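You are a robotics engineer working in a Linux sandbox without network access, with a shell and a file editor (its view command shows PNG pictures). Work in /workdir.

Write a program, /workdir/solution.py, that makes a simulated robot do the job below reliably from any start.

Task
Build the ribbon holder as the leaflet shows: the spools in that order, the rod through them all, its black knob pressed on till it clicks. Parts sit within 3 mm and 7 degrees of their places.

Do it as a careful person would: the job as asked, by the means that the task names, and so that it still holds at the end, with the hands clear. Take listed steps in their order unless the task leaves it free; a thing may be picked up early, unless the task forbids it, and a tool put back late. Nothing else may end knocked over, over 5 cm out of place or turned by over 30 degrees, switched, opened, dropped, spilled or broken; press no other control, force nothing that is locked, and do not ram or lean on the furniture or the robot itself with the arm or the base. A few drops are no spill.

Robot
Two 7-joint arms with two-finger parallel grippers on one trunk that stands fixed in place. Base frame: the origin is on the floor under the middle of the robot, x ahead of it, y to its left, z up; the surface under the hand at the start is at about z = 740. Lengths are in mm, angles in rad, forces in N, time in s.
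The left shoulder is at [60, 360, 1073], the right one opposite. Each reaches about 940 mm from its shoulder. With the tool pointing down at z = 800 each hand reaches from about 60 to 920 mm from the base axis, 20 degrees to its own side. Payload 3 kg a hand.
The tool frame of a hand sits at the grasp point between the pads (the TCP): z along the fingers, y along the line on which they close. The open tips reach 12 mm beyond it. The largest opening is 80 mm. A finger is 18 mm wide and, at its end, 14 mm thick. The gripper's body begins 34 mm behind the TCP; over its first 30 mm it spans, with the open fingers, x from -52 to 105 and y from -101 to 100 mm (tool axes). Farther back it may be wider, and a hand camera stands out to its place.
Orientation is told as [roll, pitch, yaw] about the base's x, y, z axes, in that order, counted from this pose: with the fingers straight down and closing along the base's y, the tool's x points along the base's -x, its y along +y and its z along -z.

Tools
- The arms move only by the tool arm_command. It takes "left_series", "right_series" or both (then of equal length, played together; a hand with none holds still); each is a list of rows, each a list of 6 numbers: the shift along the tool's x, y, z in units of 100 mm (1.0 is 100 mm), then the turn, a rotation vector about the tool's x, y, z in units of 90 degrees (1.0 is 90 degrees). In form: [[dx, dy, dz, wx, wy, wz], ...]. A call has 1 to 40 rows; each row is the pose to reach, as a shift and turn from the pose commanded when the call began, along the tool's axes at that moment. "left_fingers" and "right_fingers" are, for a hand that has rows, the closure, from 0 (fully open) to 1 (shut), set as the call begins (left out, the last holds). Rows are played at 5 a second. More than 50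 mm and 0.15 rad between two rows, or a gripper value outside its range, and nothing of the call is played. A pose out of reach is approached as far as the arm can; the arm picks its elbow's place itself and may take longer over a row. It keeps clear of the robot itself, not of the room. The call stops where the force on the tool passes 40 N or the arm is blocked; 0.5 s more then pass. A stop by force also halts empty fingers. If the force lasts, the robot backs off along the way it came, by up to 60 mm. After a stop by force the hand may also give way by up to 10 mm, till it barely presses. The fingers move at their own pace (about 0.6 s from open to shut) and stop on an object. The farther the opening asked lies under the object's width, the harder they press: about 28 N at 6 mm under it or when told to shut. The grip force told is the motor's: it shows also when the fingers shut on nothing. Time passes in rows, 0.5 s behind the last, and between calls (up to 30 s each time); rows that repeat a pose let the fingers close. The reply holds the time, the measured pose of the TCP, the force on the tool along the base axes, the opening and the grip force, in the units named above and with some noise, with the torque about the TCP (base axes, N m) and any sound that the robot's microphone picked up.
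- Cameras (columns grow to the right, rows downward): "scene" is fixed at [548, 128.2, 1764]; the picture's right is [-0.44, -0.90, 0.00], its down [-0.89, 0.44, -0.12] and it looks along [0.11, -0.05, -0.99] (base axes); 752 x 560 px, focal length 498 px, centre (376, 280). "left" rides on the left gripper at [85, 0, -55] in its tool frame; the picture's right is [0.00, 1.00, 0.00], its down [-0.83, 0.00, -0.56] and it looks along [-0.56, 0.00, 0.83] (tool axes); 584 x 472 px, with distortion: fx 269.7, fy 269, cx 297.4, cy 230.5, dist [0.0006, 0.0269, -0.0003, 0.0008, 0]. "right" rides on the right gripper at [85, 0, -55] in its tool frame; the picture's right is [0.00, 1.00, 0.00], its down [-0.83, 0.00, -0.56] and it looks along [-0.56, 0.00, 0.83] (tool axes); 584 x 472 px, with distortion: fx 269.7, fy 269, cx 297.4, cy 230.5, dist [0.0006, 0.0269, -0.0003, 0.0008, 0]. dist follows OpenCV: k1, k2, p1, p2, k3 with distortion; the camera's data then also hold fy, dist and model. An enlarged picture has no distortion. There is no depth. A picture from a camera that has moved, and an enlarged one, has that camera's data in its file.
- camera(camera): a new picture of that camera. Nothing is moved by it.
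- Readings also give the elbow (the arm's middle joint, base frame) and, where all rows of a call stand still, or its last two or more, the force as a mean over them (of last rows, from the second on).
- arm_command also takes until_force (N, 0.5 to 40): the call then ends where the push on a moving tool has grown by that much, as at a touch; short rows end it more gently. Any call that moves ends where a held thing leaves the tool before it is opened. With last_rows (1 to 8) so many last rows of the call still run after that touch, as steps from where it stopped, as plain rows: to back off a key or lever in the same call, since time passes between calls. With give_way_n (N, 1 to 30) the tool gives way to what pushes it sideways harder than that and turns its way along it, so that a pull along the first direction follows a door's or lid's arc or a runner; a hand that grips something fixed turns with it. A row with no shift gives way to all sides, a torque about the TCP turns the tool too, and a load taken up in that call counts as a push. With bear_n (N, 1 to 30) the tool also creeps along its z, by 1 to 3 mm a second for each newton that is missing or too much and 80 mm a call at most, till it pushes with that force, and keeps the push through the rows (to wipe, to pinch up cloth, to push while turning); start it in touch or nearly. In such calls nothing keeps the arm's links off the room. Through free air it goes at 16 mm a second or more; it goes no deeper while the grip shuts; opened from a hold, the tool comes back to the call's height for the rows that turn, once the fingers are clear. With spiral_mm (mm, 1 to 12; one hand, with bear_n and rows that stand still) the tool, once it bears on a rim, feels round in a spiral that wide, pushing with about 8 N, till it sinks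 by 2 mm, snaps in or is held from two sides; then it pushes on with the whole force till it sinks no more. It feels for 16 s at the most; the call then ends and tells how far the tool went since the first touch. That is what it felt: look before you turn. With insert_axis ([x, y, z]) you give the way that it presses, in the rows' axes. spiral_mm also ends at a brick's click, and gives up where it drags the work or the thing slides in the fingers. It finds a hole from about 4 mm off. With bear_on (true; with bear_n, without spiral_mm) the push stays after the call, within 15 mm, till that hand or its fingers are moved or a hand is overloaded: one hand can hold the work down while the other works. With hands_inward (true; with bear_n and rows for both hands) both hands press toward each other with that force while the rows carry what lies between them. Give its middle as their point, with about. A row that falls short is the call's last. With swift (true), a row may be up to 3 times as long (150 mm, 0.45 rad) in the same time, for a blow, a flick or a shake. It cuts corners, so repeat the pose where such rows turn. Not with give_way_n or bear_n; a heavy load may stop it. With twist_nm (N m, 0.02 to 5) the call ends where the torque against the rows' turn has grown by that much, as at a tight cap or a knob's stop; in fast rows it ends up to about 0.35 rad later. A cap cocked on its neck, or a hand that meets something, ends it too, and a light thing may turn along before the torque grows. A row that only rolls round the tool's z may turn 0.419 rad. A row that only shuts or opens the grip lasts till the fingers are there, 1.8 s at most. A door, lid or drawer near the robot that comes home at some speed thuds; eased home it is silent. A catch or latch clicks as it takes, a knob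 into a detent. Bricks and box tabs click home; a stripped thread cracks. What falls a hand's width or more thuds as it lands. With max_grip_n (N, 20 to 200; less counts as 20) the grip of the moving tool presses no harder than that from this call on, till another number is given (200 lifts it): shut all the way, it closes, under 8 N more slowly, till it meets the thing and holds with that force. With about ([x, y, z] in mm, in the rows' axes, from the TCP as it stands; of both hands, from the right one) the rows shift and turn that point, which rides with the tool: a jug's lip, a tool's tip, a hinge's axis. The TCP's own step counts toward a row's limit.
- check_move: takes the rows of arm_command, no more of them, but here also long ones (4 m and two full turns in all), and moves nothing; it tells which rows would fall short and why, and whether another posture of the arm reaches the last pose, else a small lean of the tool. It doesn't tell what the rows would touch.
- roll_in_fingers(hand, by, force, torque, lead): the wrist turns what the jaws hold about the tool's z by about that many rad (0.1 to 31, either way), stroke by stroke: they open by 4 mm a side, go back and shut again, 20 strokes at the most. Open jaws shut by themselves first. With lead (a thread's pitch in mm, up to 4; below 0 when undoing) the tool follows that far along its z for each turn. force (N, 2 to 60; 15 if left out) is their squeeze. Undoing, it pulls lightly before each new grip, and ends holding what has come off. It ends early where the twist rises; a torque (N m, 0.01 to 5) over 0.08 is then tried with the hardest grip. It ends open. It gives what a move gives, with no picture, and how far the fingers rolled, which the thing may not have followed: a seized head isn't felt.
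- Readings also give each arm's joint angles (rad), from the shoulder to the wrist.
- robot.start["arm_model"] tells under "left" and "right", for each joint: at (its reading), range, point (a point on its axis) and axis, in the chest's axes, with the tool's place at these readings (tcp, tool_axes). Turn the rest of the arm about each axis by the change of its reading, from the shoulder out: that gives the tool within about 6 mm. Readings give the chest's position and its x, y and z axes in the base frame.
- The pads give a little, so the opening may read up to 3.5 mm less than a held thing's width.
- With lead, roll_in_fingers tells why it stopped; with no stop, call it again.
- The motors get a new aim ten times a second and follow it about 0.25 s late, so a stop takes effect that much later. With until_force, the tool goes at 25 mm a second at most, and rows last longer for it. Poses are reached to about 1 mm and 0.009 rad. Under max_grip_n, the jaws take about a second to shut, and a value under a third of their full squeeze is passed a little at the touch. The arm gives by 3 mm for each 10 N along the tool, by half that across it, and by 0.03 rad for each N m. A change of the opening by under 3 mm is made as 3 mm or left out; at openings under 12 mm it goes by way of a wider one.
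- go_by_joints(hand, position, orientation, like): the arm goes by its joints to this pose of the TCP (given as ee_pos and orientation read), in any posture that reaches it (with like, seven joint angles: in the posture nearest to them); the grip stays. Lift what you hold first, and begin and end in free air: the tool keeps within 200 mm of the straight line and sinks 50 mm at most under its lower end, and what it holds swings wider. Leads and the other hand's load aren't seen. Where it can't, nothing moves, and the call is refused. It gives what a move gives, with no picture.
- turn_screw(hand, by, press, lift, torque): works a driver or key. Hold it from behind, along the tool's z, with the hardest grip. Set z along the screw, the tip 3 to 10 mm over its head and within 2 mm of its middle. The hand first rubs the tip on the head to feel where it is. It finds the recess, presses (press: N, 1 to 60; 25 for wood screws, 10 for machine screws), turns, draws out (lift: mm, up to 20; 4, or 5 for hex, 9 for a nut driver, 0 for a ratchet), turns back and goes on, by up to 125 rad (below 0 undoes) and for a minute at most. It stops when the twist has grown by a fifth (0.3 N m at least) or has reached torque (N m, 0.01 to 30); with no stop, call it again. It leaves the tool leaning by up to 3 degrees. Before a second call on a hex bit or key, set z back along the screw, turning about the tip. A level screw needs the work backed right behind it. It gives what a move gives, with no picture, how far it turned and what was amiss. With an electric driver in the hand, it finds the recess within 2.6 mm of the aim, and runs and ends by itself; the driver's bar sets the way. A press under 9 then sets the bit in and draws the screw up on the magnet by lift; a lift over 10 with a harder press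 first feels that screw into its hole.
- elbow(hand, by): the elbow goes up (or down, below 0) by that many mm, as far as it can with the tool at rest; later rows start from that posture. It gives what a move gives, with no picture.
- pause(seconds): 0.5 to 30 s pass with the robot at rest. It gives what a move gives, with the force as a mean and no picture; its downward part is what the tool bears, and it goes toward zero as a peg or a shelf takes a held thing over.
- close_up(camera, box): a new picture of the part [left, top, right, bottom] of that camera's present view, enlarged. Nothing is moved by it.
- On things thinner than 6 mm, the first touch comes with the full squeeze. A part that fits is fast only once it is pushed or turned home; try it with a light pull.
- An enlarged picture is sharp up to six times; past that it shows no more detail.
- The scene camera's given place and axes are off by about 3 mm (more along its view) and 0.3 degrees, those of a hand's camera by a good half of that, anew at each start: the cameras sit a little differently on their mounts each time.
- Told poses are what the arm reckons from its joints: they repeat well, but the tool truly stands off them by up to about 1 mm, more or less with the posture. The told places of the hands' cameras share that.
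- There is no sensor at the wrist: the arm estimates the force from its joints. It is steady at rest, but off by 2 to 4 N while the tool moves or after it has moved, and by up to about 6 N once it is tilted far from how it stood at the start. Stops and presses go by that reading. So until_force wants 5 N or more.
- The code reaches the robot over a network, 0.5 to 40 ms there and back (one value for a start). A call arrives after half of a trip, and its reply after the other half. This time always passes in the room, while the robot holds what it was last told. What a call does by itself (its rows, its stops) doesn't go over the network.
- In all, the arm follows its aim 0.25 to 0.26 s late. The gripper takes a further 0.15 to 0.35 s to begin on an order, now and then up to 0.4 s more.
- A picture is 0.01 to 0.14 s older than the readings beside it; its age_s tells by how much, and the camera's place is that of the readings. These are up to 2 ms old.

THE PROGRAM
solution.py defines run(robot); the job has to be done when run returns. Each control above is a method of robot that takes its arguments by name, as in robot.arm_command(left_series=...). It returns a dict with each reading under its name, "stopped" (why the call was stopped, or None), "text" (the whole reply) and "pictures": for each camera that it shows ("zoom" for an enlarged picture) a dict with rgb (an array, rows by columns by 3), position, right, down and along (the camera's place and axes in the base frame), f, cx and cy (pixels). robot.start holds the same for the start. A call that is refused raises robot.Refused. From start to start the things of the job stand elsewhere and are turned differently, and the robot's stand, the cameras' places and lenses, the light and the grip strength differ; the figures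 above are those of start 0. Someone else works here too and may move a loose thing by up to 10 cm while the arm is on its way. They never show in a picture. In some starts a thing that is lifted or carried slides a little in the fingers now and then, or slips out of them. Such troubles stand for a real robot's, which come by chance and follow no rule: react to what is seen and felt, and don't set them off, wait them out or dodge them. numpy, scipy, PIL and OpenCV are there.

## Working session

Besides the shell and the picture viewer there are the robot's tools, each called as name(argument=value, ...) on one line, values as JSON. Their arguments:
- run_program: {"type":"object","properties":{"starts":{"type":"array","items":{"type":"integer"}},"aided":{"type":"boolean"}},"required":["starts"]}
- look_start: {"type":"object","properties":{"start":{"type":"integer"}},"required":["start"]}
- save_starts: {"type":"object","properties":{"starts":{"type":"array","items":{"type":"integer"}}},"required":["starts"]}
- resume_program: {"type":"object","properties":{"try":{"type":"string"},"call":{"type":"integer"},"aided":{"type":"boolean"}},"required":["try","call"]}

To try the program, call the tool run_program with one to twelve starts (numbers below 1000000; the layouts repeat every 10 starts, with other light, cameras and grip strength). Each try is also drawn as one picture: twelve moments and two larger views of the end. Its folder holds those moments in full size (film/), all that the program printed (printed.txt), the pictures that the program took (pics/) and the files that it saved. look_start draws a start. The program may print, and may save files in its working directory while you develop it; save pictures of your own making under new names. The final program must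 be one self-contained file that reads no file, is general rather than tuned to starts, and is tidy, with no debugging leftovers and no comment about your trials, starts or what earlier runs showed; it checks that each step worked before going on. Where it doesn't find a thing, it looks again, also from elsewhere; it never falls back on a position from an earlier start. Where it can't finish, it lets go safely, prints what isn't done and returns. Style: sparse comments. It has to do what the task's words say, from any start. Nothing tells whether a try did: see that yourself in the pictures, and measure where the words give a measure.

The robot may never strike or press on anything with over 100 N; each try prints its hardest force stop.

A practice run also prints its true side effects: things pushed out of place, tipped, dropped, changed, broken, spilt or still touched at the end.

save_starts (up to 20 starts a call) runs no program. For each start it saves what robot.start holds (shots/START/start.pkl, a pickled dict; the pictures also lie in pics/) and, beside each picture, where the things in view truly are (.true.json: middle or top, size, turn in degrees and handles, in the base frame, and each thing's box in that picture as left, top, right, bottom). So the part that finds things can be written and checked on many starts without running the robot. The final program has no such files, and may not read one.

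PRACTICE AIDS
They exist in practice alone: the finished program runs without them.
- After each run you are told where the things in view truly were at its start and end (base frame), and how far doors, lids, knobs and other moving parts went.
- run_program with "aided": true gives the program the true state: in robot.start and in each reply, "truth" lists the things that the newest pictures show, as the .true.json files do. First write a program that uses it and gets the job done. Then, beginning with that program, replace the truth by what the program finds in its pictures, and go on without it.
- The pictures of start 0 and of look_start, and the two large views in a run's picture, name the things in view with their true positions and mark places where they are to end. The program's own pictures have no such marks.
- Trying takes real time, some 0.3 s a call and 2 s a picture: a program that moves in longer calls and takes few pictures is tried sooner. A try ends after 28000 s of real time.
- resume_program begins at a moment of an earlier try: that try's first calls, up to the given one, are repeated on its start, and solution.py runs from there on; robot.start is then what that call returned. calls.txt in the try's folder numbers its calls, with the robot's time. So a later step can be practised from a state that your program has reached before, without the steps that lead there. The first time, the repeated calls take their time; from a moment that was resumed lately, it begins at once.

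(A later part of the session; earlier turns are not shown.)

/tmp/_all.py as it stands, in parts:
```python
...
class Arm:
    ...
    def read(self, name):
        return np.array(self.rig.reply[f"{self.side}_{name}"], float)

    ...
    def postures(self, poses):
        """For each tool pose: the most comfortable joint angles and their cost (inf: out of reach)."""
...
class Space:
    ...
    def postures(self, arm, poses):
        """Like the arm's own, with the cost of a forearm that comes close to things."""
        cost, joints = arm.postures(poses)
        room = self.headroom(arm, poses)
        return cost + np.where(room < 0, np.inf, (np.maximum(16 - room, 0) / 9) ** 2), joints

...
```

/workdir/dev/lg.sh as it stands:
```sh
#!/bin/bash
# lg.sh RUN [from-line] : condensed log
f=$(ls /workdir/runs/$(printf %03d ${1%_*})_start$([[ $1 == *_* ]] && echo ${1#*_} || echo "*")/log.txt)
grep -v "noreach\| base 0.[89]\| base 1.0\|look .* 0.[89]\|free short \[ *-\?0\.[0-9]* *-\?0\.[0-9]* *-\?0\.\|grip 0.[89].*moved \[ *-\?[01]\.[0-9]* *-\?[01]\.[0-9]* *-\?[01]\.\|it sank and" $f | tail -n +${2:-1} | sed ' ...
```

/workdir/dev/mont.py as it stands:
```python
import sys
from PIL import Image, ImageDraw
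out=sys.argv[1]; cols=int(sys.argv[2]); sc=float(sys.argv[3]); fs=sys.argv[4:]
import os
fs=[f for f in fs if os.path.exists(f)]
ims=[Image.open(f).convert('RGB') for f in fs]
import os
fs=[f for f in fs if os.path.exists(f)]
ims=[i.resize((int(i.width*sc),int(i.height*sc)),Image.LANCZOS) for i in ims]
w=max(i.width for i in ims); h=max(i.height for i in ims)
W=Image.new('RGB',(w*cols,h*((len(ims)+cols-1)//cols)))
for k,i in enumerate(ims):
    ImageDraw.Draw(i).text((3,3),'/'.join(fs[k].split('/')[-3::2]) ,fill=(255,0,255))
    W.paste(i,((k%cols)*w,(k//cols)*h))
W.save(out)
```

run_program(starts=[130,131,132,133,134,135,136,137,138,139])

```text
start 130: the program ran to its end; ended at 537 s after 385 calls; force stops 0; side effects: none; picture: runs/037_start130/film.png
truly, at the start (base frame, mm): ribbon holder base middle [733.0, 63.0, 751.0], turned 51.0 degrees; satin ribbon spool middle [795.0, 248.0, 771.0], turned 38.0 degrees; satin ribbon spool middle [705.0, 331.0, 771.0], turned 38.0 degrees; satin ribbon spool middle [795.0, 358.0, 771.0], turned 38.0 degrees; satin ribbon spool middle [705.0, 275.0, 771.0], turned 38.0 degrees; satin ribbon spool middle [795.0, 303.0, 771.0], turned 38.0 degrees; end panel middle [600.0, 256.0, 746.0], turned 88.0 degrees; end panel middle [727.0, -127.0, 754.0], turned 3.0 degrees; spool rod middle [751.0, -270.0, 764.0], turned -90.0 degrees; top rail middle [723.0, -200.0, 754.0], turned 0.0 degrees; rod knob middle [897.0, 101.0, 750.0], turned -15.0 degrees; reel board middle [750.0, 303.0, 747.0], turned -90.0 degrees
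truly, at the end (base frame, mm): ribbon holder base middle [662.0, 74.0, 751.0], turned -81.0 degrees; satin ribbon spool middle [652.0, 131.0, 778.0], turned 9.0 degrees; satin ribbon spool middle [657.0, 103.0, 778.0], turned 9.0 degrees; satin ribbon spool middle [662.0, 74.0, 778.0], turned -171.0 degrees; satin ribbon spool middle [667.0, 46.0, 778.0], turned 9.0 degrees; satin ribbon spool middle [671.0, 17.0, 778.0], turned 9.0 degrees; end panel middle [648.0, 157.0, 796.0], turned -81.0 degrees; end panel middle [676.0, -8.0, 796.0], turned 99.0 degrees; spool rod middle [663.0, 71.0, 778.0], turned 9.0 degrees; top rail middle [662.0, 75.0, 834.0], turned 100.0 degrees; rod knob middle [646.0, 174.0, 778.0], turned 9.0 degrees
The ribbon holder is built.

start 131: the program ran to its end; ended at 639 s after 442 calls; force stops 0; side effects: none; picture: runs/037_start131/film.png
truly, at the start (base frame, mm): ribbon holder base middle [796.0, -159.0, 751.0], turned -102.0 degrees; satin ribbon spool middle [795.0, 48.0, 771.0], turned 38.0 degrees; satin ribbon spool middle [705.0, 131.0, 771.0], turned 38.0 degrees; satin ribbon spool middle [795.0, 158.0, 771.0], turned 38.0 degrees; satin ribbon spool middle [705.0, 75.0, 771.0], turned 38.0 degrees; satin ribbon spool middle [795.0, 103.0, 771.0], turned 38.0 degrees; end panel middle [935.0, -267.0, 746.0], turned -121.0 degrees; end panel middle [637.0, -177.0, 746.0], turned 7.0 degrees; spool rod middle [730.0, -497.0, 764.0], turned -91.0 degrees; top rail middle [704.0, -383.0, 754.0], turned -151.0 degrees; rod knob middle [633.0, -278.0, 750.0], turned -91.0 degrees
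truly, at the end (base frame, mm): ribbon holder base middle [632.0, -104.0, 751.0], turned -90.0 degrees; satin ribbon spool middle [632.0, -46.0, 778.0], turned 0.0 degrees; satin ribbon spool middle [632.0, -75.0, 778.0], turned 0.0 degrees; satin ribbon spool middle [632.0, -105.0, 778.0], turned 0.0 degrees; satin ribbon spool middle [632.0, -133.0, 778.0], turned 180.0 degrees; satin ribbon spool middle [632.0, -163.0, 778.0], turned 0.0 degrees; end panel middle [633.0, -20.0, 796.0], turned -81.0 degrees; end panel middle [632.0, -188.0, 796.0], turned -90.0 degrees; spool rod middle [632.0, -107.0, 778.0], turned 0.0 degrees; top rail middle [632.0, -104.0, 834.0], turned -90.0 degrees; rod knob middle [633.0, -4.0, 778.0], turned 0.0 degrees; holder parts board middle [730.0, -421.0, 752.0], turned -91.0 degrees
The ribbon holder is built.

start 132: the program ran to its end; ended at 583 s after 382 calls; force stops 0; side effects: none; picture: runs/037_start132/film.png
truly, at the start (base frame, mm): ribbon holder base middle [756.0, -77.0, 751.0], turned -113.0 degrees; satin ribbon spool middle [795.0, 98.0, 771.0], turned 38.0 degrees; satin ribbon spool middle [705.0, 181.0, 771.0], turned 38.0 degrees; satin ribbon spool middle [795.0, 208.0, 771.0], turned 38.0 degrees; satin ribbon spool middle [705.0, 125.0, 771.0], turned 38.0 degrees; satin ribbon spool middle [795.0, 153.0, 771.0], turned 38.0 degrees; end panel middle [866.0, -282.0, 754.0], turned 13.0 degrees; end panel middle [612.0, -178.0, 746.0], turned -94.0 degrees; spool rod middle [757.0, -457.0, 764.0], turned -87.0 degrees; top rail middle [726.0, -388.0, 754.0], turned 3.0 degrees; rod knob middle [636.0, -331.0, 758.0], turned -115.0 degrees; reel board middle [750.0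, 153.0, 747.0], turned -90.0 degrees; holder parts board middle [753.0, -382.0, 752.0], turned -87.0 degrees; yellow t-shirt middle [772.0, -623.0, 762.0], its own corners (two of the hem, then the upper outer ends) [[721.0, -630.0, 745.0], [740.0, -621.0, 742.0], [810.0, -680.0, 741.0], [688.0, -545.0, 741.0]], the middle of its top edge [820.0, -579.0, 742.0], 22% lying open
truly, at the end (base frame, mm): ribbon holder base middle [686.0, -59.0, 751.0], turned -70.0 degrees; satin ribbon spool middle [667.0, -5.0, 778.0], turned -160.0 degrees; satin ribbon spool middle [676.0, -32.0, 778.0], turned 20.0 degrees; satin ribbon spool middle [686.0, -59.0, 778.0], turned -160.0 degrees; satin ribbon spool middle [696.0, -86.0, 778.0], turned -160.0 degrees; satin ribbon spool middle [706.0, -114.0, 778.0], turned 20.0 degrees; end panel middle [715.0, -138.0, 796.0], turned 109.0 degrees; end panel middle [658.0, 20.0, 796.0], turned -70.0 degrees; spool rod middle [687.0, -61.0, 778.0], turned 20.0 degrees; top rail middle [686.0, -58.0, 834.0], turned 110.0 degrees; rod knob middle [652.0, 36.0, 778.0], turned -160.0 degrees; holder parts board middle [753.0, -381.0, 752.0], turned -87.0 degrees
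The ribbon holder is built.

start 133: the program ran to its end; ended at 436 s after 313 calls; force stops 0; side effects: none; picture: runs/037_start133/film.png
truly, at the start (base frame, mm): ribbon holder base middle [824.0, 80.0, 751.0], turned 47.0 degrees; satin ribbon spool middle [795.0, 248.0, 771.0], turned 38.0 degrees; satin ribbon spool middle [705.0, 331.0, 771.0], turned 38.0 degrees; satin ribbon spool middle [795.0, 358.0, 771.0], turned 38.0 degrees; satin ribbon spool middle [705.0, 275.0, 771.0], turned 38.0 degrees; satin ribbon spool middle [795.0, 303.0, 771.0], turned 38.0 degrees; end panel middle [628.0, 137.0, 746.0], turned 2.0 degrees; end panel middle [632.0, -3.0, 746.0], turned -91.0 degrees; spool rod middle [784.0, -278.0, 764.0], turned -80.0 degrees; top rail middle [745.0, -214.0, 754.0], turned 10.0 degrees; rod knob middle [645.0, -290.0, 758.0], turned 105.0 degrees; holder parts board middle [770.0, -204.0, 752.0], turned -80.0 degrees; reel board middle [750.0, 303.0, 747.0], turned -90.0 degrees; yellow t-shirt middle [772.0, -473.0, 762.0], its own corners (two of the hem, then the upper outer ends) [[721.0, -480.0, 745.0], [740.0, -471.0, 742.0], [810.0, -530.0, 741.0], [688.0, -395.0, 741.0]], the middle of its top edge [820.0, -429.0, 742.0], 22% lying open
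truly, at the end (base frame, mm): ribbon holder base middle [704.0, 23.0, 751.0], turned -110.0 degrees; satin ribbon spool middle [724.0, 78.0, 778.0], turned -20.0 degrees; satin ribbon spool middle [714.0, 50.0, 778.0], turned 160.0 degrees; satin ribbon spool middle [704.0, 23.0, 778.0], turned -20.0 degrees; satin ribbon spool middle [695.0, -4.0, 778.0], turned -20.0 degrees; satin ribbon spool middle [685.0, -32.0, 778.0], turned -20.0 degrees; end panel middle [733.0, 103.0, 796.0], turned -109.0 degrees; end panel middle [676.0, -56.0, 796.0], turned 70.0 degrees; spool rod middle [704.0, 21.0, 778.0], turned -20.0 degrees; top rail middle [705.0, 24.0, 834.0], turned 70.0 degrees; rod knob middle [738.0, 119.0, 778.0], turned 160.0 degrees
The ribbon holder is built.

start 134: the program ran to its end; ended at 2743 s after 1978 calls; force stops 1, the hardest at 40 N; side effects: none; picture: runs/037_start134/film.png
truly, at the start (base frame, mm): ribbon holder base middle [769.0, -60.0, 751.0], turned -94.0 degrees; satin ribbon spool middle [790.0, 151.0, 771.0], turned 37.0 degrees; satin ribbon spool middle [702.0, 236.0, 771.0], turned 36.0 degrees; satin ribbon spool middle [793.0, 260.0, 771.0], turned 36.0 degrees; satin ribbon spool middle [700.0, 180.0, 771.0], turned 37.0 degrees; satin ribbon spool middle [791.0, 206.0, 771.0], turned 36.0 degrees; end panel middle [649.0, -174.0, 751.0], turned 75.0 degrees; end panel middle [849.0, -222.0, 754.0], turned 160.0 degrees; spool rod middle [732.0, -380.0, 764.0], turned -87.0 degrees; top rail middle [700.0, -311.0, 754.0], turned 3.0 degrees; rod knob middle [897.0, -98.0, 750.0], turned 33.0 degrees; reel board middle [746.0, 207.0, 747.0], turned -91.0 degrees; holder parts board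 middle [727.0, -305.0, 752.0], turned -87.0 degrees; yellow t-shirt middle [772.0, -573.0, 762.0], its own corners (two of the hem, then the upper outer ends) [[721.0, -580.0, 745.0], [740.0, -571.0, 742.0], [810.0, -630.0, 741.0], [688.0, -495.0, 741.0]], the middle of its top edge [820.0, -529.0, 742.0], 22% lying open
truly, at the end (base frame, mm): ribbon holder base middle [645.0, 164.0, 762.0], turned -103.0 degrees; satin ribbon spool middle [626.0, 195.0, 799.0], turned 24.0 degrees; satin ribbon spool middle [624.0, 174.0, 796.0], turned 6.0 degrees; satin ribbon spool middle [621.0, 152.0, 794.0], turned 0.0 degrees; satin ribbon spool middle [619.0, 130.0, 795.0], turned 2.0 degrees; satin ribbon spool middle [623.0, 106.0, 790.0], turned -1.0 degrees; end panel middle [644.0, 213.0, 802.0], turned -2.0 degrees; end panel middle [614.0, 82.0, 805.0], turned -174.0 degrees; spool rod middle [624.0, 160.0, 798.0], turned -6.0 degrees; top rail middle [700.0, -311.0, 754.0], turned 3.0 degrees; rod knob middle [710.0, 384.0, 751.0], turned -175.0 degrees; yellow t-shirt middle [772.0, -573.0, 762.0], its own corners (two of the hem, then the upper outer ends) [[721.0, -580.0, 745.0], [740.0, -571.0, 742.0], [810.0, -630.0, 741.0], [688.0, -495.0, 741.0]], the middle of its top edge [820.0, -529.0, 742.0], 22% lying open; holder parts board middle [727.0, -304.0, 752.0], turned -87.0 degrees; folded yellow t-shirt middle [1078.0, -622.0, 771.0], turned -89.0 degrees; folded yellow t-shirt middle [1089.0, -629.0, 750.0], turned -91.0 degrees
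DEV STOP

start 135: the program ran to its end; ended at 741 s after 663 calls; force stops 0; side effects: none; picture: runs/037_start135/film.png
truly, at the start (base frame, mm): ribbon holder base middle [783.0, -45.0, 751.0], turned 48.0 degrees; satin ribbon spool middle [795.0, 148.0, 771.0], turned 38.0 degrees; satin ribbon spool middle [705.0, 231.0, 771.0], turned 38.0 degrees; satin ribbon spool middle [795.0, 258.0, 771.0], turned 38.0 degrees; satin ribbon spool middle [705.0, 175.0, 771.0], turned 38.0 degrees; satin ribbon spool middle [795.0, 203.0, 771.0], turned 38.0 degrees; end panel middle [608.0, -25.0, 746.0], turned 131.0 degrees; end panel middle [757.0, -229.0, 754.0], turned -14.0 degrees; spool rod middle [769.0, -379.0, 764.0], turned -90.0 degrees; top rail middle [741.0, -309.0, 754.0], turned 0.0 degrees; rod knob middle [645.0, -196.0, 758.0], turned 44.0 degrees; holder parts board middle [768.0, -304.0, 752.0], turned -90.0 degrees; reel board middle [750.0, 203.0, 747.0], turned -90.0 degrees; yellow t-shirt middle [772.0, -573.0, 762.0], its own corners (two of the hem, then the upper outer ends) [[721.0, -580.0, 745.0], [740.0, -571.0, 742.0], [810.0, -630.0, 741.0], [688.0, -495.0, 741.0]], the middle of its top edge [820.0, -529.0, 742.0], 22% lying open
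truly, at the end (base frame, mm): ribbon holder base middle [633.0, -21.0, 751.0], turned -90.0 degrees; satin ribbon spool middle [633.0, 37.0, 778.0], turned 0.0 degrees; satin ribbon spool middle [633.0, 8.0, 778.0], turned -6.0 degrees; satin ribbon spool middle [800.0, 256.0, 771.0], turned -1.0 degrees; satin ribbon spool middle [708.0, 175.0, 771.0], turned 159.0 degrees; satin ribbon spool middle [799.0, 201.0, 771.0], turned 179.0 degrees; end panel middle [633.0, 63.0, 796.0], turned 90.0 degrees; end panel middle [633.0, -105.0, 796.0], turned 90.0 degrees; spool rod middle [769.0, -379.0, 764.0], turned -90.0 degrees; top rail middle [756.0, -118.0, 746.0], turned 30.0 degrees; rod knob middle [610.0, 186.0, 750.0], turned 89.0 degrees
Not in place: green spool, blue spool, pink spool, rod, knob, top rail

start 136: the program ran to its end; ended at 534 s after 354 calls; force stops 0; side effects: none; picture: runs/037_start136/film.png
truly, at the start (base frame, mm): ribbon holder base middle [817.0, -93.0, 751.0], turned -19.0 degrees; satin ribbon spool middle [795.0, 98.0, 771.0], turned 38.0 degrees; satin ribbon spool middle [705.0, 181.0, 771.0], turned 38.0 degrees; satin ribbon spool middle [795.0, 208.0, 771.0], turned 38.0 degrees; satin ribbon spool middle [705.0, 125.0, 771.0], turned 38.0 degrees; satin ribbon spool middle [795.0, 153.0, 771.0], turned 38.0 degrees; end panel middle [586.0, -13.0, 746.0], turned -89.0 degrees; end panel middle [597.0, -155.0, 746.0], turned -103.0 degrees; spool rod middle [773.0, -451.0, 764.0], turned -94.0 degrees; top rail middle [751.0, -379.0, 754.0], turned -4.0 degrees; rod knob middle [662.0, -203.0, 750.0], turned -44.0 degrees; reel board middle [750.0, 153.0, 747.0], turned -90.0 degrees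; holder parts board middle [778.0, -376.0, 752.0], turned -94.0 degrees
truly, at the end (base frame, mm): ribbon holder base middle [700.0, -72.0, 751.0], turned -70.0 degrees; satin ribbon spool middle [680.0, -18.0, 778.0], turned -160.0 degrees; satin ribbon spool middle [690.0, -45.0, 778.0], turned -160.0 degrees; satin ribbon spool middle [700.0, -72.0, 778.0], turned 20.0 degrees; satin ribbon spool middle [710.0, -100.0, 778.0], turned 20.0 degrees; satin ribbon spool middle [719.0, -126.0, 778.0], turned 20.0 degrees; end panel middle [729.0, -151.0, 796.0], turned 110.0 degrees; end panel middle [671.0, 7.0, 796.0], turned -70.0 degrees; spool rod middle [701.0, -75.0, 778.0], turned 20.0 degrees; top rail middle [700.0, -72.0, 834.0], turned 110.0 degrees; rod knob middle [666.0, 22.0, 778.0], turned 20.0 degrees
The ribbon holder is built.

start 137: the program ran to its end; ended at 588 s after 424 calls; force stops 0; side effects: none; picture: runs/037_start137/film.png
truly, at the start (base frame, mm): ribbon holder base middle [745.0, -49.0, 751.0], turned -138.0 degrees; satin ribbon spool middle [795.0, 148.0, 771.0], turned 38.0 degrees; satin ribbon spool middle [705.0, 231.0, 771.0], turned 38.0 degrees; satin ribbon spool middle [795.0, 258.0, 771.0], turned 38.0 degrees; satin ribbon spool middle [705.0, 175.0, 771.0], turned 38.0 degrees; satin ribbon spool middle [795.0, 203.0, 771.0], turned 38.0 degrees; end panel middle [674.0, -223.0, 754.0], turned -5.0 degrees; end panel middle [888.0, -298.0, 752.0], turned -73.0 degrees; spool rod middle [726.0, -373.0, 764.0], turned -95.0 degrees; top rail middle [683.0, -286.0, 754.0], turned -2.0 degrees; rod knob middle [812.0, -309.0, 758.0], turned 63.0 degrees; reel board middle [750.0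, 203.0, 747.0], turned -90.0 degrees; holder parts board middle [732.0, -298.0, 752.0], turned -95.0 degrees
truly, at the end (base frame, mm): ribbon holder base middle [631.0, -13.0, 751.0], turned -89.0 degrees; satin ribbon spool middle [630.0, 45.0, 778.0], turned 1.0 degrees; satin ribbon spool middle [630.0, 16.0, 778.0], turned -179.0 degrees; satin ribbon spool middle [631.0, -14.0, 778.0], turned 1.0 degrees; satin ribbon spool middle [631.0, -43.0, 778.0], turned 1.0 degrees; satin ribbon spool middle [632.0, -71.0, 778.0], turned 1.0 degrees; end panel middle [632.0, -97.0, 796.0], turned 91.0 degrees; end panel middle [630.0, 71.0, 796.0], turned -89.0 degrees; spool rod middle [631.0, -16.0, 778.0], turned 1.0 degrees; top rail middle [631.0, -13.0, 834.0], turned 91.0 degrees; rod knob middle [629.0, 87.0, 778.0], turned -179.0 degrees; holder parts board middle [733.0, -297.0, 752.0], turned -95.0 degrees
The ribbon holder is built.

start 138: the program ran to its end; ended at 684 s after 511 calls; force stops 0; side effects: none; picture: runs/037_start138/film.png
truly, at the start (base frame, mm): ribbon holder base middle [809.0, -99.0, 751.0], turned -7.0 degrees; satin ribbon spool middle [795.0, 98.0, 771.0], turned 38.0 degrees; satin ribbon spool middle [705.0, 181.0, 771.0], turned 38.0 degrees; satin ribbon spool middle [795.0, 208.0, 771.0], turned 38.0 degrees; satin ribbon spool middle [705.0, 125.0, 771.0], turned 38.0 degrees; satin ribbon spool middle [795.0, 153.0, 771.0], turned 38.0 degrees; end panel middle [682.0, -265.0, 754.0], turned 57.0 degrees; end panel middle [628.0, -84.0, 746.0], turned -101.0 degrees; spool rod middle [751.0, -420.0, 764.0], turned -90.0 degrees; top rail middle [723.0, -350.0, 754.0], turned 0.0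 degrees; rod knob middle [698.0, -497.0, 750.0], turned -16.0 degrees; holder parts board middle [750.0, -345.0, 752.0], turned -90.0 degrees
truly, at the end (base frame, mm): ribbon holder base middle [630.0, -58.0, 751.0], turned -90.0 degrees; satin ribbon spool middle [629.0, 0.0, 778.0], turned 0.0 degrees; satin ribbon spool middle [630.0, -29.0, 778.0], turned -180.0 degrees; satin ribbon spool middle [630.0, -57.0, 778.0], turned -180.0 degrees; satin ribbon spool middle [630.0, -87.0, 778.0], turned 0.0 degrees; satin ribbon spool middle [630.0, -115.0, 778.0], turned -180.0 degrees; end panel middle [629.0, 26.0, 796.0], turned 92.0 degrees; end panel middle [630.0, -142.0, 796.0], turned -91.0 degrees; spool rod middle [630.0, -61.0, 778.0], turned 0.0 degrees; top rail middle [629.0, -58.0, 834.0], turned 90.0 degrees; rod knob middle [629.0, 43.0, 778.0], turned -180.0 degrees
The ribbon holder is built.

start 139: the program ran to its end; ended at 597 s after 377 calls; force stops 0; side effects: none; picture: runs/037_start139/film.png
truly, at the start (base frame, mm): ribbon holder base middle [743.0, -144.0, 751.0], turned 136.0 degrees; satin ribbon spool middle [795.0, 48.0, 771.0], turned 38.0 degrees; satin ribbon spool middle [705.0, 131.0, 771.0], turned 38.0 degrees; satin ribbon spool middle [795.0, 158.0, 771.0], turned 38.0 degrees; satin ribbon spool middle [705.0, 75.0, 771.0], turned 38.0 degrees; satin ribbon spool middle [795.0, 103.0, 771.0], turned 38.0 degrees; end panel middle [917.0, -213.0, 746.0], turned 88.0 degrees; end panel middle [764.0, -325.0, 754.0], turned -175.0 degrees; spool rod middle [751.0, -470.0, 764.0], turned -90.0 degrees; top rail middle [707.0, -408.0, 754.0], turned -1.0 degrees; rod knob middle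 [668.0, -325.0, 758.0], turned 76.0 degrees; holder parts board middle [750.0, -395.0, 752.0], turned -90.0 degrees
truly, at the end (base frame, mm): ribbon holder base middle [633.0, -115.0, 751.0], turned -89.0 degrees; satin ribbon spool middle [632.0, -57.0, 778.0], turned 1.0 degrees; satin ribbon spool middle [632.0, -85.0, 778.0], turned 1.0 degrees; satin ribbon spool middle [633.0, -114.0, 778.0], turned 1.0 degrees; satin ribbon spool middle [633.0, -144.0, 778.0], turned -179.0 degrees; satin ribbon spool middle [633.0, -172.0, 778.0], turned 1.0 degrees; end panel middle [634.0, -198.0, 796.0], turned -88.0 degrees; end panel middle [632.0, -30.0, 796.0], turned 89.0 degrees; spool rod middle [633.0, -117.0, 778.0], turned 1.0 degrees; top rail middle [633.0, -114.0, 834.0], turned 91.0 degrees; rod knob middle [632.0, -13.0, 778.0], turned -179.0 degrees; holder parts board middle [750.0, -394.0, 752.0], turned -90.0 degrees
The ribbon holder is built.
```

```bash
cd /workdir; dev/lg.sh 37_134 | grep -n "==\|TROUBLE\|STOP\|SOUND" | head -40
```

```text
15: 21 == lay_base wall 115
19: 37 == lower second panel wall 149
25: 51 STOP stopped in row 4 (right hand): the arm was blocked (forearm on something outside); the com
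26: 51 TROUBLE in restage the right arm stopped on its way: stopped in row 4 (right hand): the arm was blocked (forearm on somet
27: 51 == clear_hands wall 215
30: 68 == lower second panel wall 268
41: 84 STOP stopped in row 5 (right hand): the force on the tool passed its limit at 40 N (the reading
54:129 == lower first panel wall 427
67:170 == lower red spool wall 536
71:191 == lower yellow spool wall 570
75:212 == lower green spool wall 601
79:232 == lower blue spool wall 632
83:254 == lower pink spool wall 683
85:264 STOP stopped in row 8 (left hand): the held thing left the tool; the commanded pose is now the 
86:264 SOUND heard: thud
87:264 TROUBLE in lower the left arm stopped on its way: stopped in row 8 (left hand): the held thing left the tool; the command
88:264 == clear_hands wall 701
89:265 TROUBLE the pink spool slipped out of the fingers
98:272 == lower pink spool wall 721
103:292 == thread_rod wall 764
110:330 == press_knob wall 885
118:354 TROUBLE in see_grip the knob cannot be made out in the fingers
119:354 == clear_hands wall 988
122:375 == press_knob wall 1050
132:407 TROUBLE in press_knob the knob did not click
133:407 == clear_hands wall 1190
165:483 TROUBLE in search the knob is nowhere to be seen
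167:488 TROUBLE in see_base the base is not where it was
195:542 TROUBLE in search the knob is nowhere to be seen
196:543 == press_knob wall 1425
215:583 TROUBLE in pick there is no way to take the knob
218:583 TROUBLE in drag the knob can be neither taken nor drawn nearer
219:583 == clear_hands wall 1479
236:619 == press_knob wall 1529
322:788 TROUBLE in search the knob is nowhere to be seen
323:788 == clear_hands wall 1888
341:826 == press_knob wall 1954
472:1115 TROUBLE in search the knob is nowhere to be seen
473:1115 == clear_hands wall 2482
500:1173 TROUBLE in search the knob is nowhere to be seen
```

```bash
cd /workdir && dev/lg.sh 37_135 | grep -n "== lower\|TROUBLE\|STOP\|SOUND" | head -40
```

```text
23: 53 == lower first panel wall 179
46:138 == lower second panel wall 429
55:186 == lower red spool wall 518
59:209 == lower yellow spool wall 568
63:230 == lower green spool wall 600
65:269 TROUBLE in call go_by_joints was refused: it found no way there; nothing moved
73:285 == lower green spool wall 662
76:297 TROUBLE in call go_by_joints was refused: it found no way there; nothing moved
84:313 == lower green spool wall 720
86:325 TROUBLE in call go_by_joints was refused: it found no way there; nothing moved
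94:341 == lower green spool wall 778
96:353 TROUBLE in call go_by_joints was refused: it found no way there; nothing moved
104:369 == lower green spool wall 837
106:381 TROUBLE in call go_by_joints was refused: it found no way there; nothing moved
114:397 == lower green spool wall 885
116:409 TROUBLE in call go_by_joints was refused: it found no way there; nothing moved
124:425 == lower green spool wall 942
126:437 TROUBLE in call go_by_joints was refused: it found no way there; nothing moved
134:453 == lower green spool wall 998
136:465 TROUBLE in call go_by_joints was refused: it found no way there; nothing moved
144:481 == lower green spool wall 1057
146:493 TROUBLE in call go_by_joints was refused: it found no way there; nothing moved
154:509 == lower green spool wall 1111
156:521 TROUBLE in call go_by_joints was refused: it found no way there; nothing moved
164:537 == lower green spool wall 1161
167:549 TROUBLE in call go_by_joints was refused: it found no way there; nothing moved
175:565 == lower green spool wall 1216
177:577 TROUBLE in call go_by_joints was refused: it found no way there; nothing moved
185:593 == lower green spool wall 1257
187:605 TROUBLE in call go_by_joints was refused: it found no way there; nothing moved
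195:621 == lower green spool wall 1299
197:633 TROUBLE in call go_by_joints was refused: it found no way there; nothing moved
```

```bash
cd /workdir && f(){ sed 's/  */ /g' runs/037_start$1/log.txt | awk -v a=$2 -v b=$3 '$1>=a && $1<=b' | grep -v "check .* True" | cut -c1-${4:-140}; echo; }; f 134 330 420 | grep -v noreach; f 135 230 300
```

```text
330 base 0.90 [629.2 4.2 750.2] moved [-1.1 3.6 -0.8] [-0.1 0. -0.1]
330 == press_knob wall 885
330 restage knob 
338 look knob 0.87 [758. 41.7 751. ] moved [-0.5 0.5 -0. ] [0. 0. 0.3]
340 feel left free short [-0.7 0.1 -0.2] F [1.8 1.8 1.5]
342 picked knob left c15.9 [758.1 39.1 755.4] y-88.2 t13.8 -> [629.3 107.3 781.4] y90.0 t13.9 w21.1
346 grip 0.90 [629.7 129.3 806.2] moved [ 0. -0.1 -0.1] [ 0.9 0. -0. ]
346 base 0.79 [629.2 4.5 749.9] moved [-0. 0.3 -1.1] [-0. -0. 0.1]
349 feel right free short [ 1.3 -1.1 0.6] F [-0.8 -3. 0.5]
350 grip 0.86 [629.6 129.4 806.6] moved [-0.1 0.1 0. ] [ 0.5 0. -0. ]
350 base 0.79 [629.3 6.5 749.8] moved [ 0.1 2. -1.2] [-0. -0. 0.]
352 feel left hit short [0.6 0.5 8. ] F [-0.3 -0.4 1.6]
352 touch left 0.0
354 TROUBLE in see_grip the knob cannot be made out in the fingers
354 == clear_hands wall 988
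357 put_away left
360 grip 0.94 [710.5 83.5 781.9] moved [ 0.3 0.1 -0. ] [ 0.5 -0.3 0. ]
362 feel left hit short [-0.1 -0.2 3.6] F [ 3.2 -1.4 2.2]
366 look knob 0.82 [711. 82.4 751. ] moved [ 1.1 -1.4 0.4] [-0.1 0.1 -0.3]
374 base 0.97 [631.3 6.5 753.6] moved [1.9 0. 2.6] [ 0. -0. -0.1]
375 == press_knob wall 1050
380 look knob 0.95 [711.2 82.2 751. ] moved [ 0.2 -0.2 0. ] [-0. -0. 0.2]
382 feel left free short [ 0.3 -0.2 0. ] F [1.3 0.1 2.6]
384 picked knob left c3.9 [714.7 88.3 756.8] y59.9 t33.7 -> [631.2 114. 786.4] y90.0 t33.7 w21.0
387 grip 0.88 [631.8 131.5 810.6] moved [ 0.2 -0.5 -0. ] [ 0.8 -0. 0.1]
387 base 0.92 [629.3 6.8 749.9] moved [-2. 0.2 -1.1] [-0.1 -0. -0. ]
390 feel right free short [-0.4 -0.5 -0.1] F [-0.6 -4.4 -1.9]
391 grip 0.87 [631.9 131.9 810.2] moved [ 0. 0. -0.] [ 0.3 -0. 0.1]
391 base 0.97 [629.1 8.8 749.9] moved [-0.1 2.1 -1.1] [-0.1 -0. -0.1]
393 feel left hit short [0.2 0.4 8.9] F [ 0.4 -0.6 1.9]
393 touch left 0.9
395 grip#5 0.83 [628.9 131.7 775.2] moved [ 0. 2.9 -1.5] [13.7 -0.1 0.1]
395 base 0.98 [629.3 8.9 749.8] moved [ 0.1 0.1 -1.2] [-0.1 -0. 0.1]
399 feel left hit short [ 0.8 18.7 0.2] F [ 0.1 1.1 -0.3]
400 STOP stopped in row 5 (left hand): it sank and bears again, or is held from two sides; the comm
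400 worm [ -0.2 -10.5 -2.4] [ 0.8 0.1 -0.2] F [2.8 0.6 1.2]
401 squeeze 22 [631.3 118.1 781.1] [ 632.3 -118.5 784.6] [ 2. 19.4 1.3] [ -1.9 -24. -1. ]
402 squeeze 30 [632.5 111.2 781.8] [ 633.6 -112.4 785.2] [ 0.3 27.5 3.5] [ -1.5 -31.9 2.4]
403 squeeze 2 [630.7 110.9 781.9] [ 629.8 -112.8 784.4] [3. 1.9 1.7] [ 0.1 -4.1 0.7]
407 TROUBLE in press_knob the knob did not click
407 == clear_hands wall 1190
409 put_away left
412 grip#3 0.95 [705.7 347.6 773.2] moved [ 5.2 9.1 -7.4] [ 2.1 -1.3 -0.1]
414 feel left hit short [0.1 0.1 6.5] F [-0.1 1.9 1.7]
418 look knob 0.05 [697. 324.7 750. ] moved [ -3. -15.4 -3.5] [-46.7 81. -46.5]
418 find knob False False
418 search knob

230 base 0.95 [633.7 -20.8 750. ] moved [ 0.3 0.3 -1. ] [-0. 0. -0.]
230 == lower green spool wall 600
231 noreach left 8 row 6: joint 1 at its end 
233 noreach left 14 row 12: joint 1, 7 at its end 
235 noreach left 15 row 6: joint 1 at its end 
236 noreach left 15 row 13: joint 1, 7 at its end 
237 noreach left 18 row 15: joint 1 at its end 
239 noreach left 19 row 11: joint 1, 7 at its end 
240 noreach left 19 row 17: joint 1 at its end 
241 noreach left 19 row 3: joint 1 at its end 
242 noreach left 9 row 3: joint 1 at its end 
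243 noreach left 19 row 16: joint 1 at its end 
245 noreach left 20 row 12: joint 1, 7 at its end 
246 noreach left 20 row 18: joint 1 at its end 
247 noreach left 19 row 8: joint 2, 7 at its end 
248 noreach left 9 row 8: joint 2, 7 at its end 
249 noreach left 13 row 11: joint 1, 7 at its end 
251 noreach left 14 row 12: joint 1, 7 at its end 
253 noreach left 14 row 7: joint 1, 7 at its end 
254 noreach left 9 row 7: joint 1, 7 at its end 
255 noreach left 14 row 8: joint 7 at its end 
256 noreach left 9 row 8: joint 7 at its end 
257 noreach left 8 row 6: joint 1 at its end 
261 look green 0.92 [795.6 257.6 770.2] moved [-0.3 -0.2 1.2] [-0.2 0. -0. ]
263 feel left free short [ 0.4 0.1 -0.2] F [ 0.2 -0.3 1.7]
265 picked green spool left c1.9 [795.6 256.7 775.4] y-90.3 t10.0 -> [633.7 -21.7 782.2] y-89.8 t10.0 w49.0
266 noreach left 4 row 2: joint 1 at its end 
267 noreach left 3 row 2: joint 1 at its end 
268 noreach left 3 row 2: joint 1 at its end 
269 TROUBLE in call go_by_joints was refused: it found no way there; nothing moved
269 == clear_hands wall 629
271 put_away left
274 grip 0.95 [796.3 256.8 800.9] moved [-0. 0.4 0.4] [-0.6 0. 0.2]
276 feel left hit short [ 0.2 -0. 4.1] F [1.1 0. 2.6]
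279 look green 0.90 [795.7 257.4 769.6] moved [-0.1 -0.1 -0.7] [-0.2 0. 0. ]
284 base 0.92 [633.6 -21.2 747.3] moved [-0.2 -0.4 -3.7] [ 0. -0. -0.1]
285 == lower green spool wall 662
289 look green 0.93 [796.3 257.5 769.9] moved [0.6 0. 0.4] [-0.1 0. 0.2]
291 feel left free short [-0.6 0.1 -1. ] F [ 0.1 -0.6 1.6]
293 picked green spool left c1.9 [796.3 256.6 774.3] y-90.5 t9.8 -> [633.6 -22.1 778.7] y-90.1 t10.1 w49.0
294 noreach left 4 row 2: joint 1 at its end 
295 noreach left 3 row 2: joint 1 at its end 
296 noreach left 3 row 2: joint 1 at its end 
297 TROUBLE in call go_by_joints was refused: it found no way there; nothing moved
297 == clear_hands wall 687
299 put_away left
```

```bash
cd /workdir && d=runs/037_start134; python3 dev/mont.py /tmp/a.png 3 1 $d/f338.jpg $d/f380.jpg $d/f391.jpg $d/f395.jpg $d/f412.jpg $d/f418.jpg;  f(){ sed 's/  */ /g' runs/037_start$1/log.txt | awk -v a=$2 -v b=$3 '$1>=a && $1<=b' | grep -v "check .* True" | cut -c1-${4:-140}; echo; }; f 134 420 600 | grep -v "noreach\|find knob False"; awk '$2==1{print $1, $15,$16,$17,$18,$19,$20,$21}' runs/037_start135/postures.txt | awk 'NR%6==0' | head -30
```

```text
459 SWING
483 TROUBLE in search the knob is nowhere to be seen
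487 find reel board [752. 223.5 747.6] [ 0.1 1. -0. ]
488 TROUBLE in see_base the base is not where it was
488 search base
490 find base [647.3 162.9 751.2] [-0.4 -0.9 -0. ]
491 base 0.80 [647.4 163.1 748.7] moved [ 0.1 0.1 -2.3] [ 0. -0. 0.]
491 search knob
542 TROUBLE in search the knob is nowhere to be seen
543 == press_knob wall 1425
548 look knob 0.04 [695. 321.8 765. ] moved [ -5. -18.3 11.5] [-46.7 81. -46.5]
548 search knob
583 find knob [603.7 79.6 791.3] [-0.3 0.9 0. ]
583 TROUBLE in pick there is no way to take the knob
583 restage knob 
583 drag knob
583 TROUBLE in drag the knob can be neither taken nor drawn nearer
583 == clear_hands wall 1479
587 base 0.80 [647.4 163. 748.7] moved [-0. -0. -2.3] [ 0. -0. 0.]
587 search knob

29 -0.469 0.824 -0.168 1.62 0.213 0.853 0.113
40 -0.365 1.04 -0.195 1.213 0.106 0.492 0.22
49 -0.106 1.232 -0.73 1.084 0.468 1.389 2.414
63 -1.267 1.258 0.759 1.087 -0.435 0.815 -1.011
71 -1.339 1.011 0.876 2.07 -0.689 0.475 -1.131
101 -0.876 1.257 0.67 1.086 -0.447 1.103 1.244
109 -0.794 1.285 0.696 1.066 -1.143 1.042 -1.466
194 -2.866 -1.279 2.314 1.164 0.698 0.942 -2.054
202 -2.855 -1.346 1.894 1.532 1.417 1.504 0.377
208 -2.833 -1.312 1.826 1.546 1.4 1.573 0.38
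219 -2.854 -1.337 1.812 1.527 1.391 1.504 0.38
226 -2.854 -1.534 1.765 1.499 1.599 1.548 0.36
263 -2.656 -1.532 1.838 1.155 1.567 1.45 0.902
273 -2.648 -1.48 1.829 1.176 1.524 1.475 0.901
282 -1.044 -1.381 1.129 2.71 1.096 1.576 -0.653
297 -2.653 -1.257 1.71 1.127 1.368 1.684 0.967
305 -2.672 -1.501 1.883 1.15 1.525 1.426 0.902
319 -2.667 -1.497 1.887 1.154 1.51 1.415 0.918
329 -2.653 -1.452 1.869 1.182 1.485 1.449 0.92
338 -1.016 -1.323 1.117 2.716 1.065 1.522 -0.634
353 -2.662 -1.23 1.749 1.122 1.325 1.663 0.972
361 -2.684 -1.482 1.911 1.141 1.485 1.412 0.906
375 -2.683 -1.464 1.937 1.15 1.452 1.384 0.918
385 -2.665 -1.421 1.911 1.176 1.431 1.417 0.92
394 -0.984 -1.251 1.101 2.716 1.023 1.468 -0.602
409 -2.669 -1.194 1.808 1.126 1.267 1.623 0.99
417 -2.688 -1.454 1.957 1.148 1.435 1.372 0.922
431 -2.695 -1.438 1.979 1.145 1.405 1.356 0.93
441 -2.674 -1.401 1.943 1.171 1.395 1.398 0.929
450 -0.948 -1.208 1.096 2.726 0.998 1.415 -0.569
```

View /tmp/a.png

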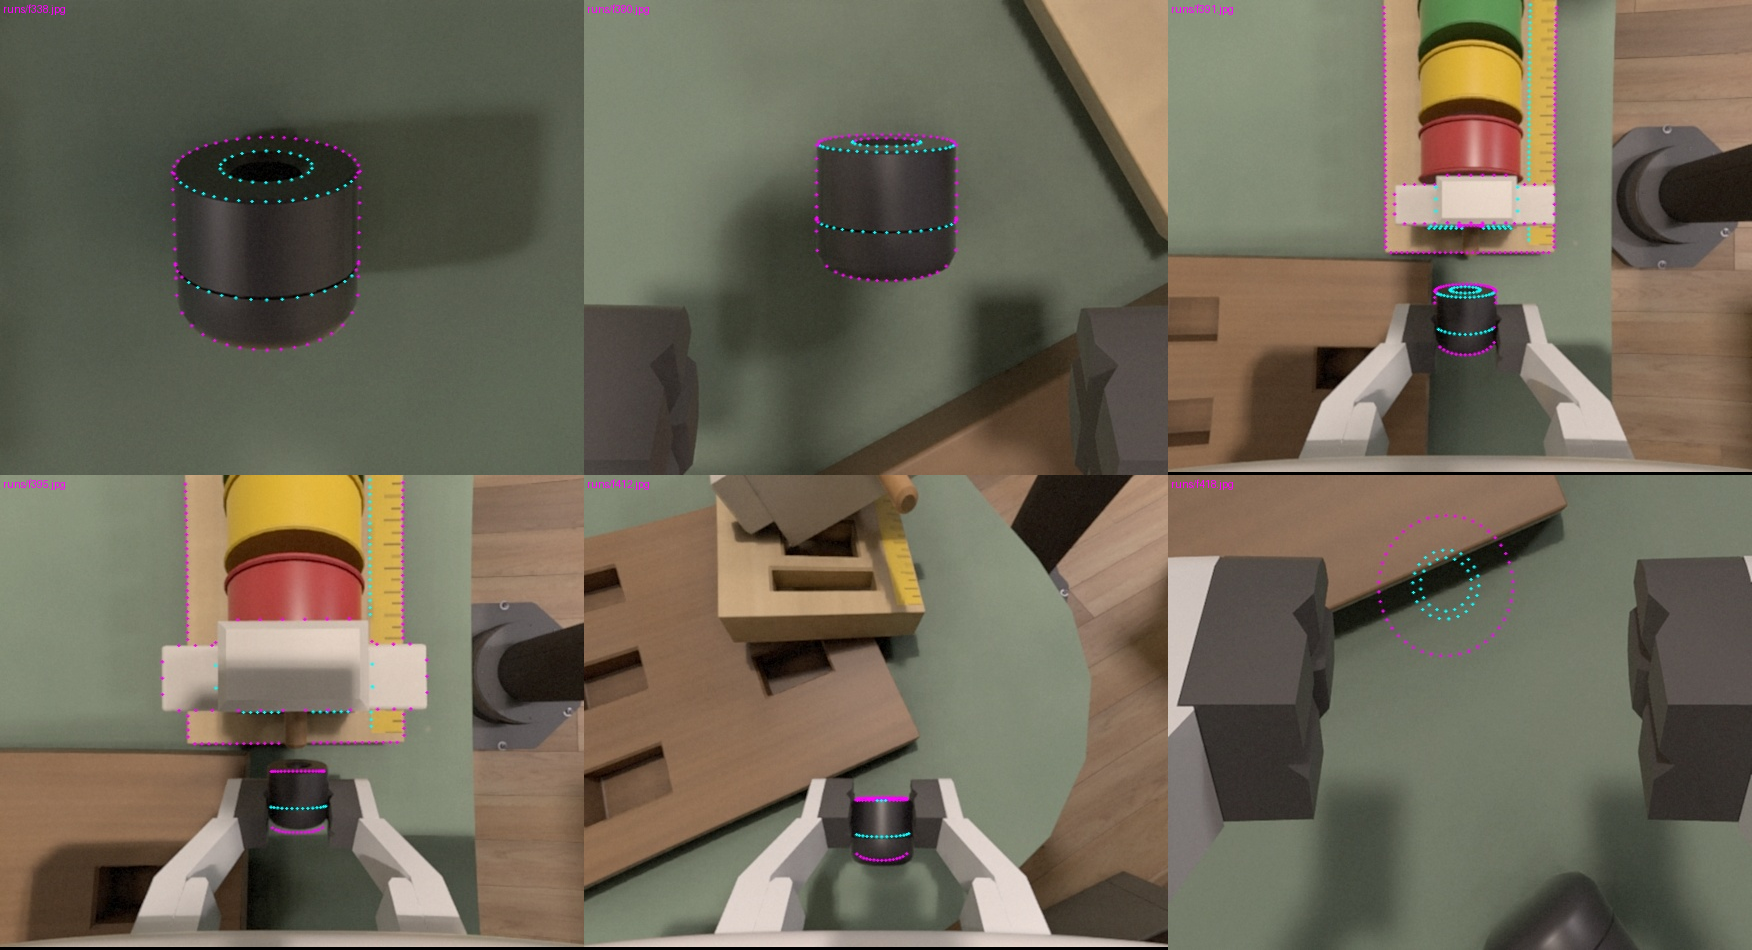

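```bash
cd /workdir && awk '$2==1 && $1>=109 && $1<=200{printf "%d  %d %d %d | %.2f %.2f %.2f %.2f %.2f %.2f %.2f | %d %d %d\n", $1,$6,$10,$14, $15,$16,$17,$18,$19,$20,$21,$22,$23,$24}' runs/037_start135/postures.txt; grep -n SWING runs/037_start13*/log.txt | head -20; cat > /tmp/t6.py <<'EOF'
exec(open('dev/dbg.py').read())
for s in range(130,140):
    D=np.loadtxt(f'runs/037_start{s}/postures.txt')
    if s==134: D=D[D[:,0]<410]
    print(s,*['%s q1 %.2f..%.2f q2 %.2f..%.2f q3 %.2f..%.2f q5 %.2f..%.2f q6max %.2f |'%('LR'[o<0],*[f(D[D[:,1]==o][:,14+k]) for k in (0,1,2,4) for f in (np.min,np.max)],D[D[:,1]==o][:,19].max()) for o in (1,-1)])
    H=D[(np.abs(D[:,5]-390)<8)&(np.abs(D[:,13]-1000)<8)]
    print('    home',' '.join('%s(%.1f %.1f %.1f)'%('LR'[int(h[1]<0)],*h[14:17]) for h in H[:14]))
EOF
python3 /tmp/t6.py; grep -h "squeeze 30" runs/03[67]_*/log.txt | wc -l
```

```text
109  764 26 755 | -0.79 1.28 0.70 1.07 -1.14 1.04 -1.47 | 323 168 1100
110  763 27 755 | -0.80 1.28 0.70 1.07 -1.14 1.04 -1.46 | 322 167 1101
111  763 27 824 | -0.83 1.15 0.73 1.16 -1.09 1.10 -1.48 | 312 166 1147
114  389 429 1000 | -0.75 -0.94 0.96 2.76 0.79 1.19 -0.42 | -59 563 1298
191  795 149 848 | -2.87 -1.12 2.34 1.22 0.56 1.00 -2.02 | 373 387 1158
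193  795 149 820 | -2.86 -1.19 2.32 1.20 0.64 0.98 -2.05 | 378 389 1140
194  795 150 776 | -2.87 -1.28 2.31 1.16 0.70 0.94 -2.05 | 383 388 1110
195  795 150 776 | -2.87 -1.28 2.31 1.16 0.70 0.94 -2.05 | 383 388 1110
196  795 150 796 | -2.85 -1.24 2.30 1.19 0.69 0.96 -2.06 | 380 391 1122
198  650 47 889 | -2.84 -1.25 1.81 1.45 1.25 1.63 0.15 | 375 374 1153
199  632 35 845 | -2.83 -1.29 1.83 1.56 1.38 1.55 0.38 | 379 379 1139
runs/037_start130/log.txt:97:162   SWING
runs/037_start131/log.txt:70: 95   SWING
runs/037_start134/log.txt:247:459     SWING
runs/037_start134/log.txt:564:1091     SWING
runs/037_start134/log.txt:929:1837     SWING
130 L q1 -0.66..1.02 q2 -0.60..1.50 q3 -1.19..0.47 q5 -1.48..1.00 q6max 1.53 | R q1 -2.49..0.43 q2 -0.69..1.23 q3 -0.39..2.27 q5 -0.89..0.61 q6max 1.54 |
    home L(0.1 -0.6 0.1) R(0.2 -0.6 -0.4) L(0.1 -0.6 0.1) L(0.1 -0.6 0.1) L(0.1 -0.6 0.1) R(-0.9 -0.7 0.7) L(-0.1 -0.6 0.3) R(-2.5 0.9 2.3) L(0.1 -0.6 0.1) R(-0.7 -0.6 0.5)
131 L q1 -0.91..0.37 q2 -0.86..1.21 q3 -0.51..0.89 q5 -1.94..0.88 q6max 1.57 | R q1 -2.51..0.70 q2 -1.30..1.40 q3 -0.46..2.49 q5 -1.49..1.22 q6max 1.33 |
    home L(0.4 -0.6 -0.2) R(-0.1 -0.6 -0.1) R(-0.1 -0.6 -0.1) R(-2.5 0.8 2.3) L(0.3 -0.6 -0.1) R(-0.8 -0.7 0.6) R(-2.5 0.8 2.3) L(0.4 -0.6 -0.2) R(-1.0 -0.8 0.8) L(-0.2 -0.6 0.5) L(-0.3 -0.6 0.5) L(-0.2 -0.6 0.5) R(-0.4 -0.6 0.3) L(-0.7 -0.9 0.9)
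132 L q1 -0.78..0.95 q2 -0.76..1.27 q3 -0.81..0.70 q5 -1.34..1.15 q6max 1.59 | R q1 -2.78..0.42 q2 -1.41..1.22 q3 -0.21..2.53 q5 -1.18..1.75 q6max 1.69 |
    home L(0.0 -0.6 0.2) R(-0.1 -0.6 -0.1) R(-0.1 -0.6 -0.1) R(-0.1 -0.6 -0.1) R(-0.1 -0.6 -0.1) R(-0.2 -0.6 0.0) L(-0.5 -0.7 0.7) R(-1.0 -0.8 0.8) L(0.3 -0.6 -0.1) L(0.3 -0.6 -0.1) R(-1.2 -1.0 1.0) L(1.0 -0.8 -0.8) R(-1.3 -1.1 1.0)
133 L q1 -0.82..0.59 q2 -0.59..1.52 q3 -1.28..0.19 q5 -0.59..1.35 q6max 1.59 | R q1 -2.50..0.32 q2 -0.62..1.16 q3 -0.28..2.28 q5 -0.91..0.32 q6max 1.48 |
    home L(0.0 -0.6 0.2) R(-0.0 -0.6 -0.2) L(0.0 -0.6 0.2) L(0.5 -0.6 -0.3) R(-0.0 -0.6 -0.2) L(0.3 -0.6 -0.1) R(-2.5 0.8 2.3) L(0.4 -0.6 -0.2) R(-0.6 -0.6 0.4)
134 L q1 -0.99..0.37 q2 -0.80..1.33 q3 -0.65..0.83 q5 -1.60..0.65 q6max 1.40 | R q1 -0.45..0.68 q2 -0.61..1.54 q3 -0.43..0.71 q5 -0.95..1.21 q6max 1.07 |
    home L(0.0 -0.6 0.2) R(-0.1 -0.6 -0.1) R(-0.1 -0.6 -0.1) R(0.2 -0.6 -0.4) R(0.1 -0.6 -0.4) L(-0.0 -0.6 0.2) R(-0.3 -0.6 0.1) L(-0.4 -0.7 0.6) L(-0.5 -0.8 0.8) R(-0.5 -0.6 0.3) L(-0.6 -0.8 0.8) R(-0.4 -0.6 0.2)
135 L q1 -2.87..0.05 q2 -1.53..1.34 q3 -0.75..2.45 q5 -1.14..1.60 q6max 1.72 | R q1 -0.82..0.31 q2 -0.68..1.39 q3 -0.13..1.07 q5 -0.84..0.87 q6max 1.39 |
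    home L(0.0 -0.6 0.2) R(-0.1 -0.6 -0.1) R(-0.1 -0.6 -0.1) L(-2.3 0.7 2.5) R(-0.1 -0.6 -0.1) L(-0.8 -0.9 1.0) R(-0.8 -0.7 0.6) L(-1.0 -1.4 1.1) L(-1.0 -1.3 1.1) L(-1.0 -1.3 1.1) L(-1.0 -1.3 1.1) L(-1.0 -1.3 1.1) L(-1.0 -1.2 1.1) L(-0.9 -1.2 1.1)
136 L q1 -0.98..2.52 q2 -1.53..1.27 q3 -2.48..0.57 q5 -2.24..0.89 q6max 1.59 | R q1 -2.83..0.58 q2 -1.44..1.23 q3 -0.46..2.70 q5 -0.32..1.78 q6max 1.67 |
    home L(0.0 -0.6 0.2) R(-0.1 -0.6 -0.1) R(-0.1 -0.6 -0.1) R(0.2 -0.6 -0.5) L(0.1 -0.6 0.1) R(-1.0 -0.7 0.8) L(0.9 -0.7 -0.7) R(-1.3 -1.1 1.0) L(1.3 -1.1 -1.0) R(-1.3 -1.0 1.0) L(0.9 -0.7 -0.7) R(-1.3 -1.1 1.1)
137 L q1 -0.87..0.08 q2 -0.61..1.29 q3 -0.40..0.61 q5 -1.37..0.62 q6max 1.22 | R q1 -2.51..0.34 q2 -0.73..1.45 q3 -0.13..2.28 q5 -1.51..0.54 q6max 1.45 |
    home L(0.0 -0.6 0.2) R(-0.1 -0.6 -0.1) R(-0.1 -0.6 -0.1) R(-0.3 -0.6 0.1) R(-2.5 0.8 2.3) L(-0.1 -0.6 0.4) R(-2.5 0.9 2.2) L(0.1 -0.6 0.1) R(-0.9 -0.7 0.7)
138 L q1 -0.13..2.45 q2 -1.59..1.52 q3 -2.51..-0.14 q5 -1.95..0.86 q6max 1.45 | R q1 -1.00..1.10 q2 -0.80..1.39 q3 -0.87..0.94 q5 -1.08..1.46 q6max 1.22 |
    home L(0.3 -0.6 -0.1) R(-0.2 -0.6 -0.1) R(-0.2 -0.6 -0.1) R(-0.1 -0.6 -0.2) R(0.6 -0.8 -0.8) L(0.9 -0.7 -0.7) R(-0.1 -0.6 -0.1) L(1.0 -0.8 -0.8) L(1.0 -0.8 -0.8) L(1.1 -0.9 -0.9) L(1.1 -0.8 -0.9) R(-0.8 -0.7 0.6) L(0.9 -0.7 -0.7) R(-0.2 -0.6 -0.1)
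139 L q1 -0.91..0.34 q2 -0.72..1.49 q3 -0.89..0.71 q5 -1.78..0.81 q6max 1.38 | R q1 -0.74..0.76 q2 -0.67..1.30 q3 -0.61..0.85 q5 -1.34..1.26 q6max 1.49 |
    home L(0.3 -0.6 -0.1) R(-0.1 -0.6 -0.1) R(-0.1 -0.6 -0.1) R(0.4 -0.7 -0.6) L(-0.3 -0.7 0.6) R(0.3 -0.6 -0.5) L(-0.5 -0.7 0.7) L(-0.5 -0.7 0.7) R(-0.3 -0.6 0.1) L(-0.4 -0.7 0.6) R(0.3 -0.6 -0.5)
1
```

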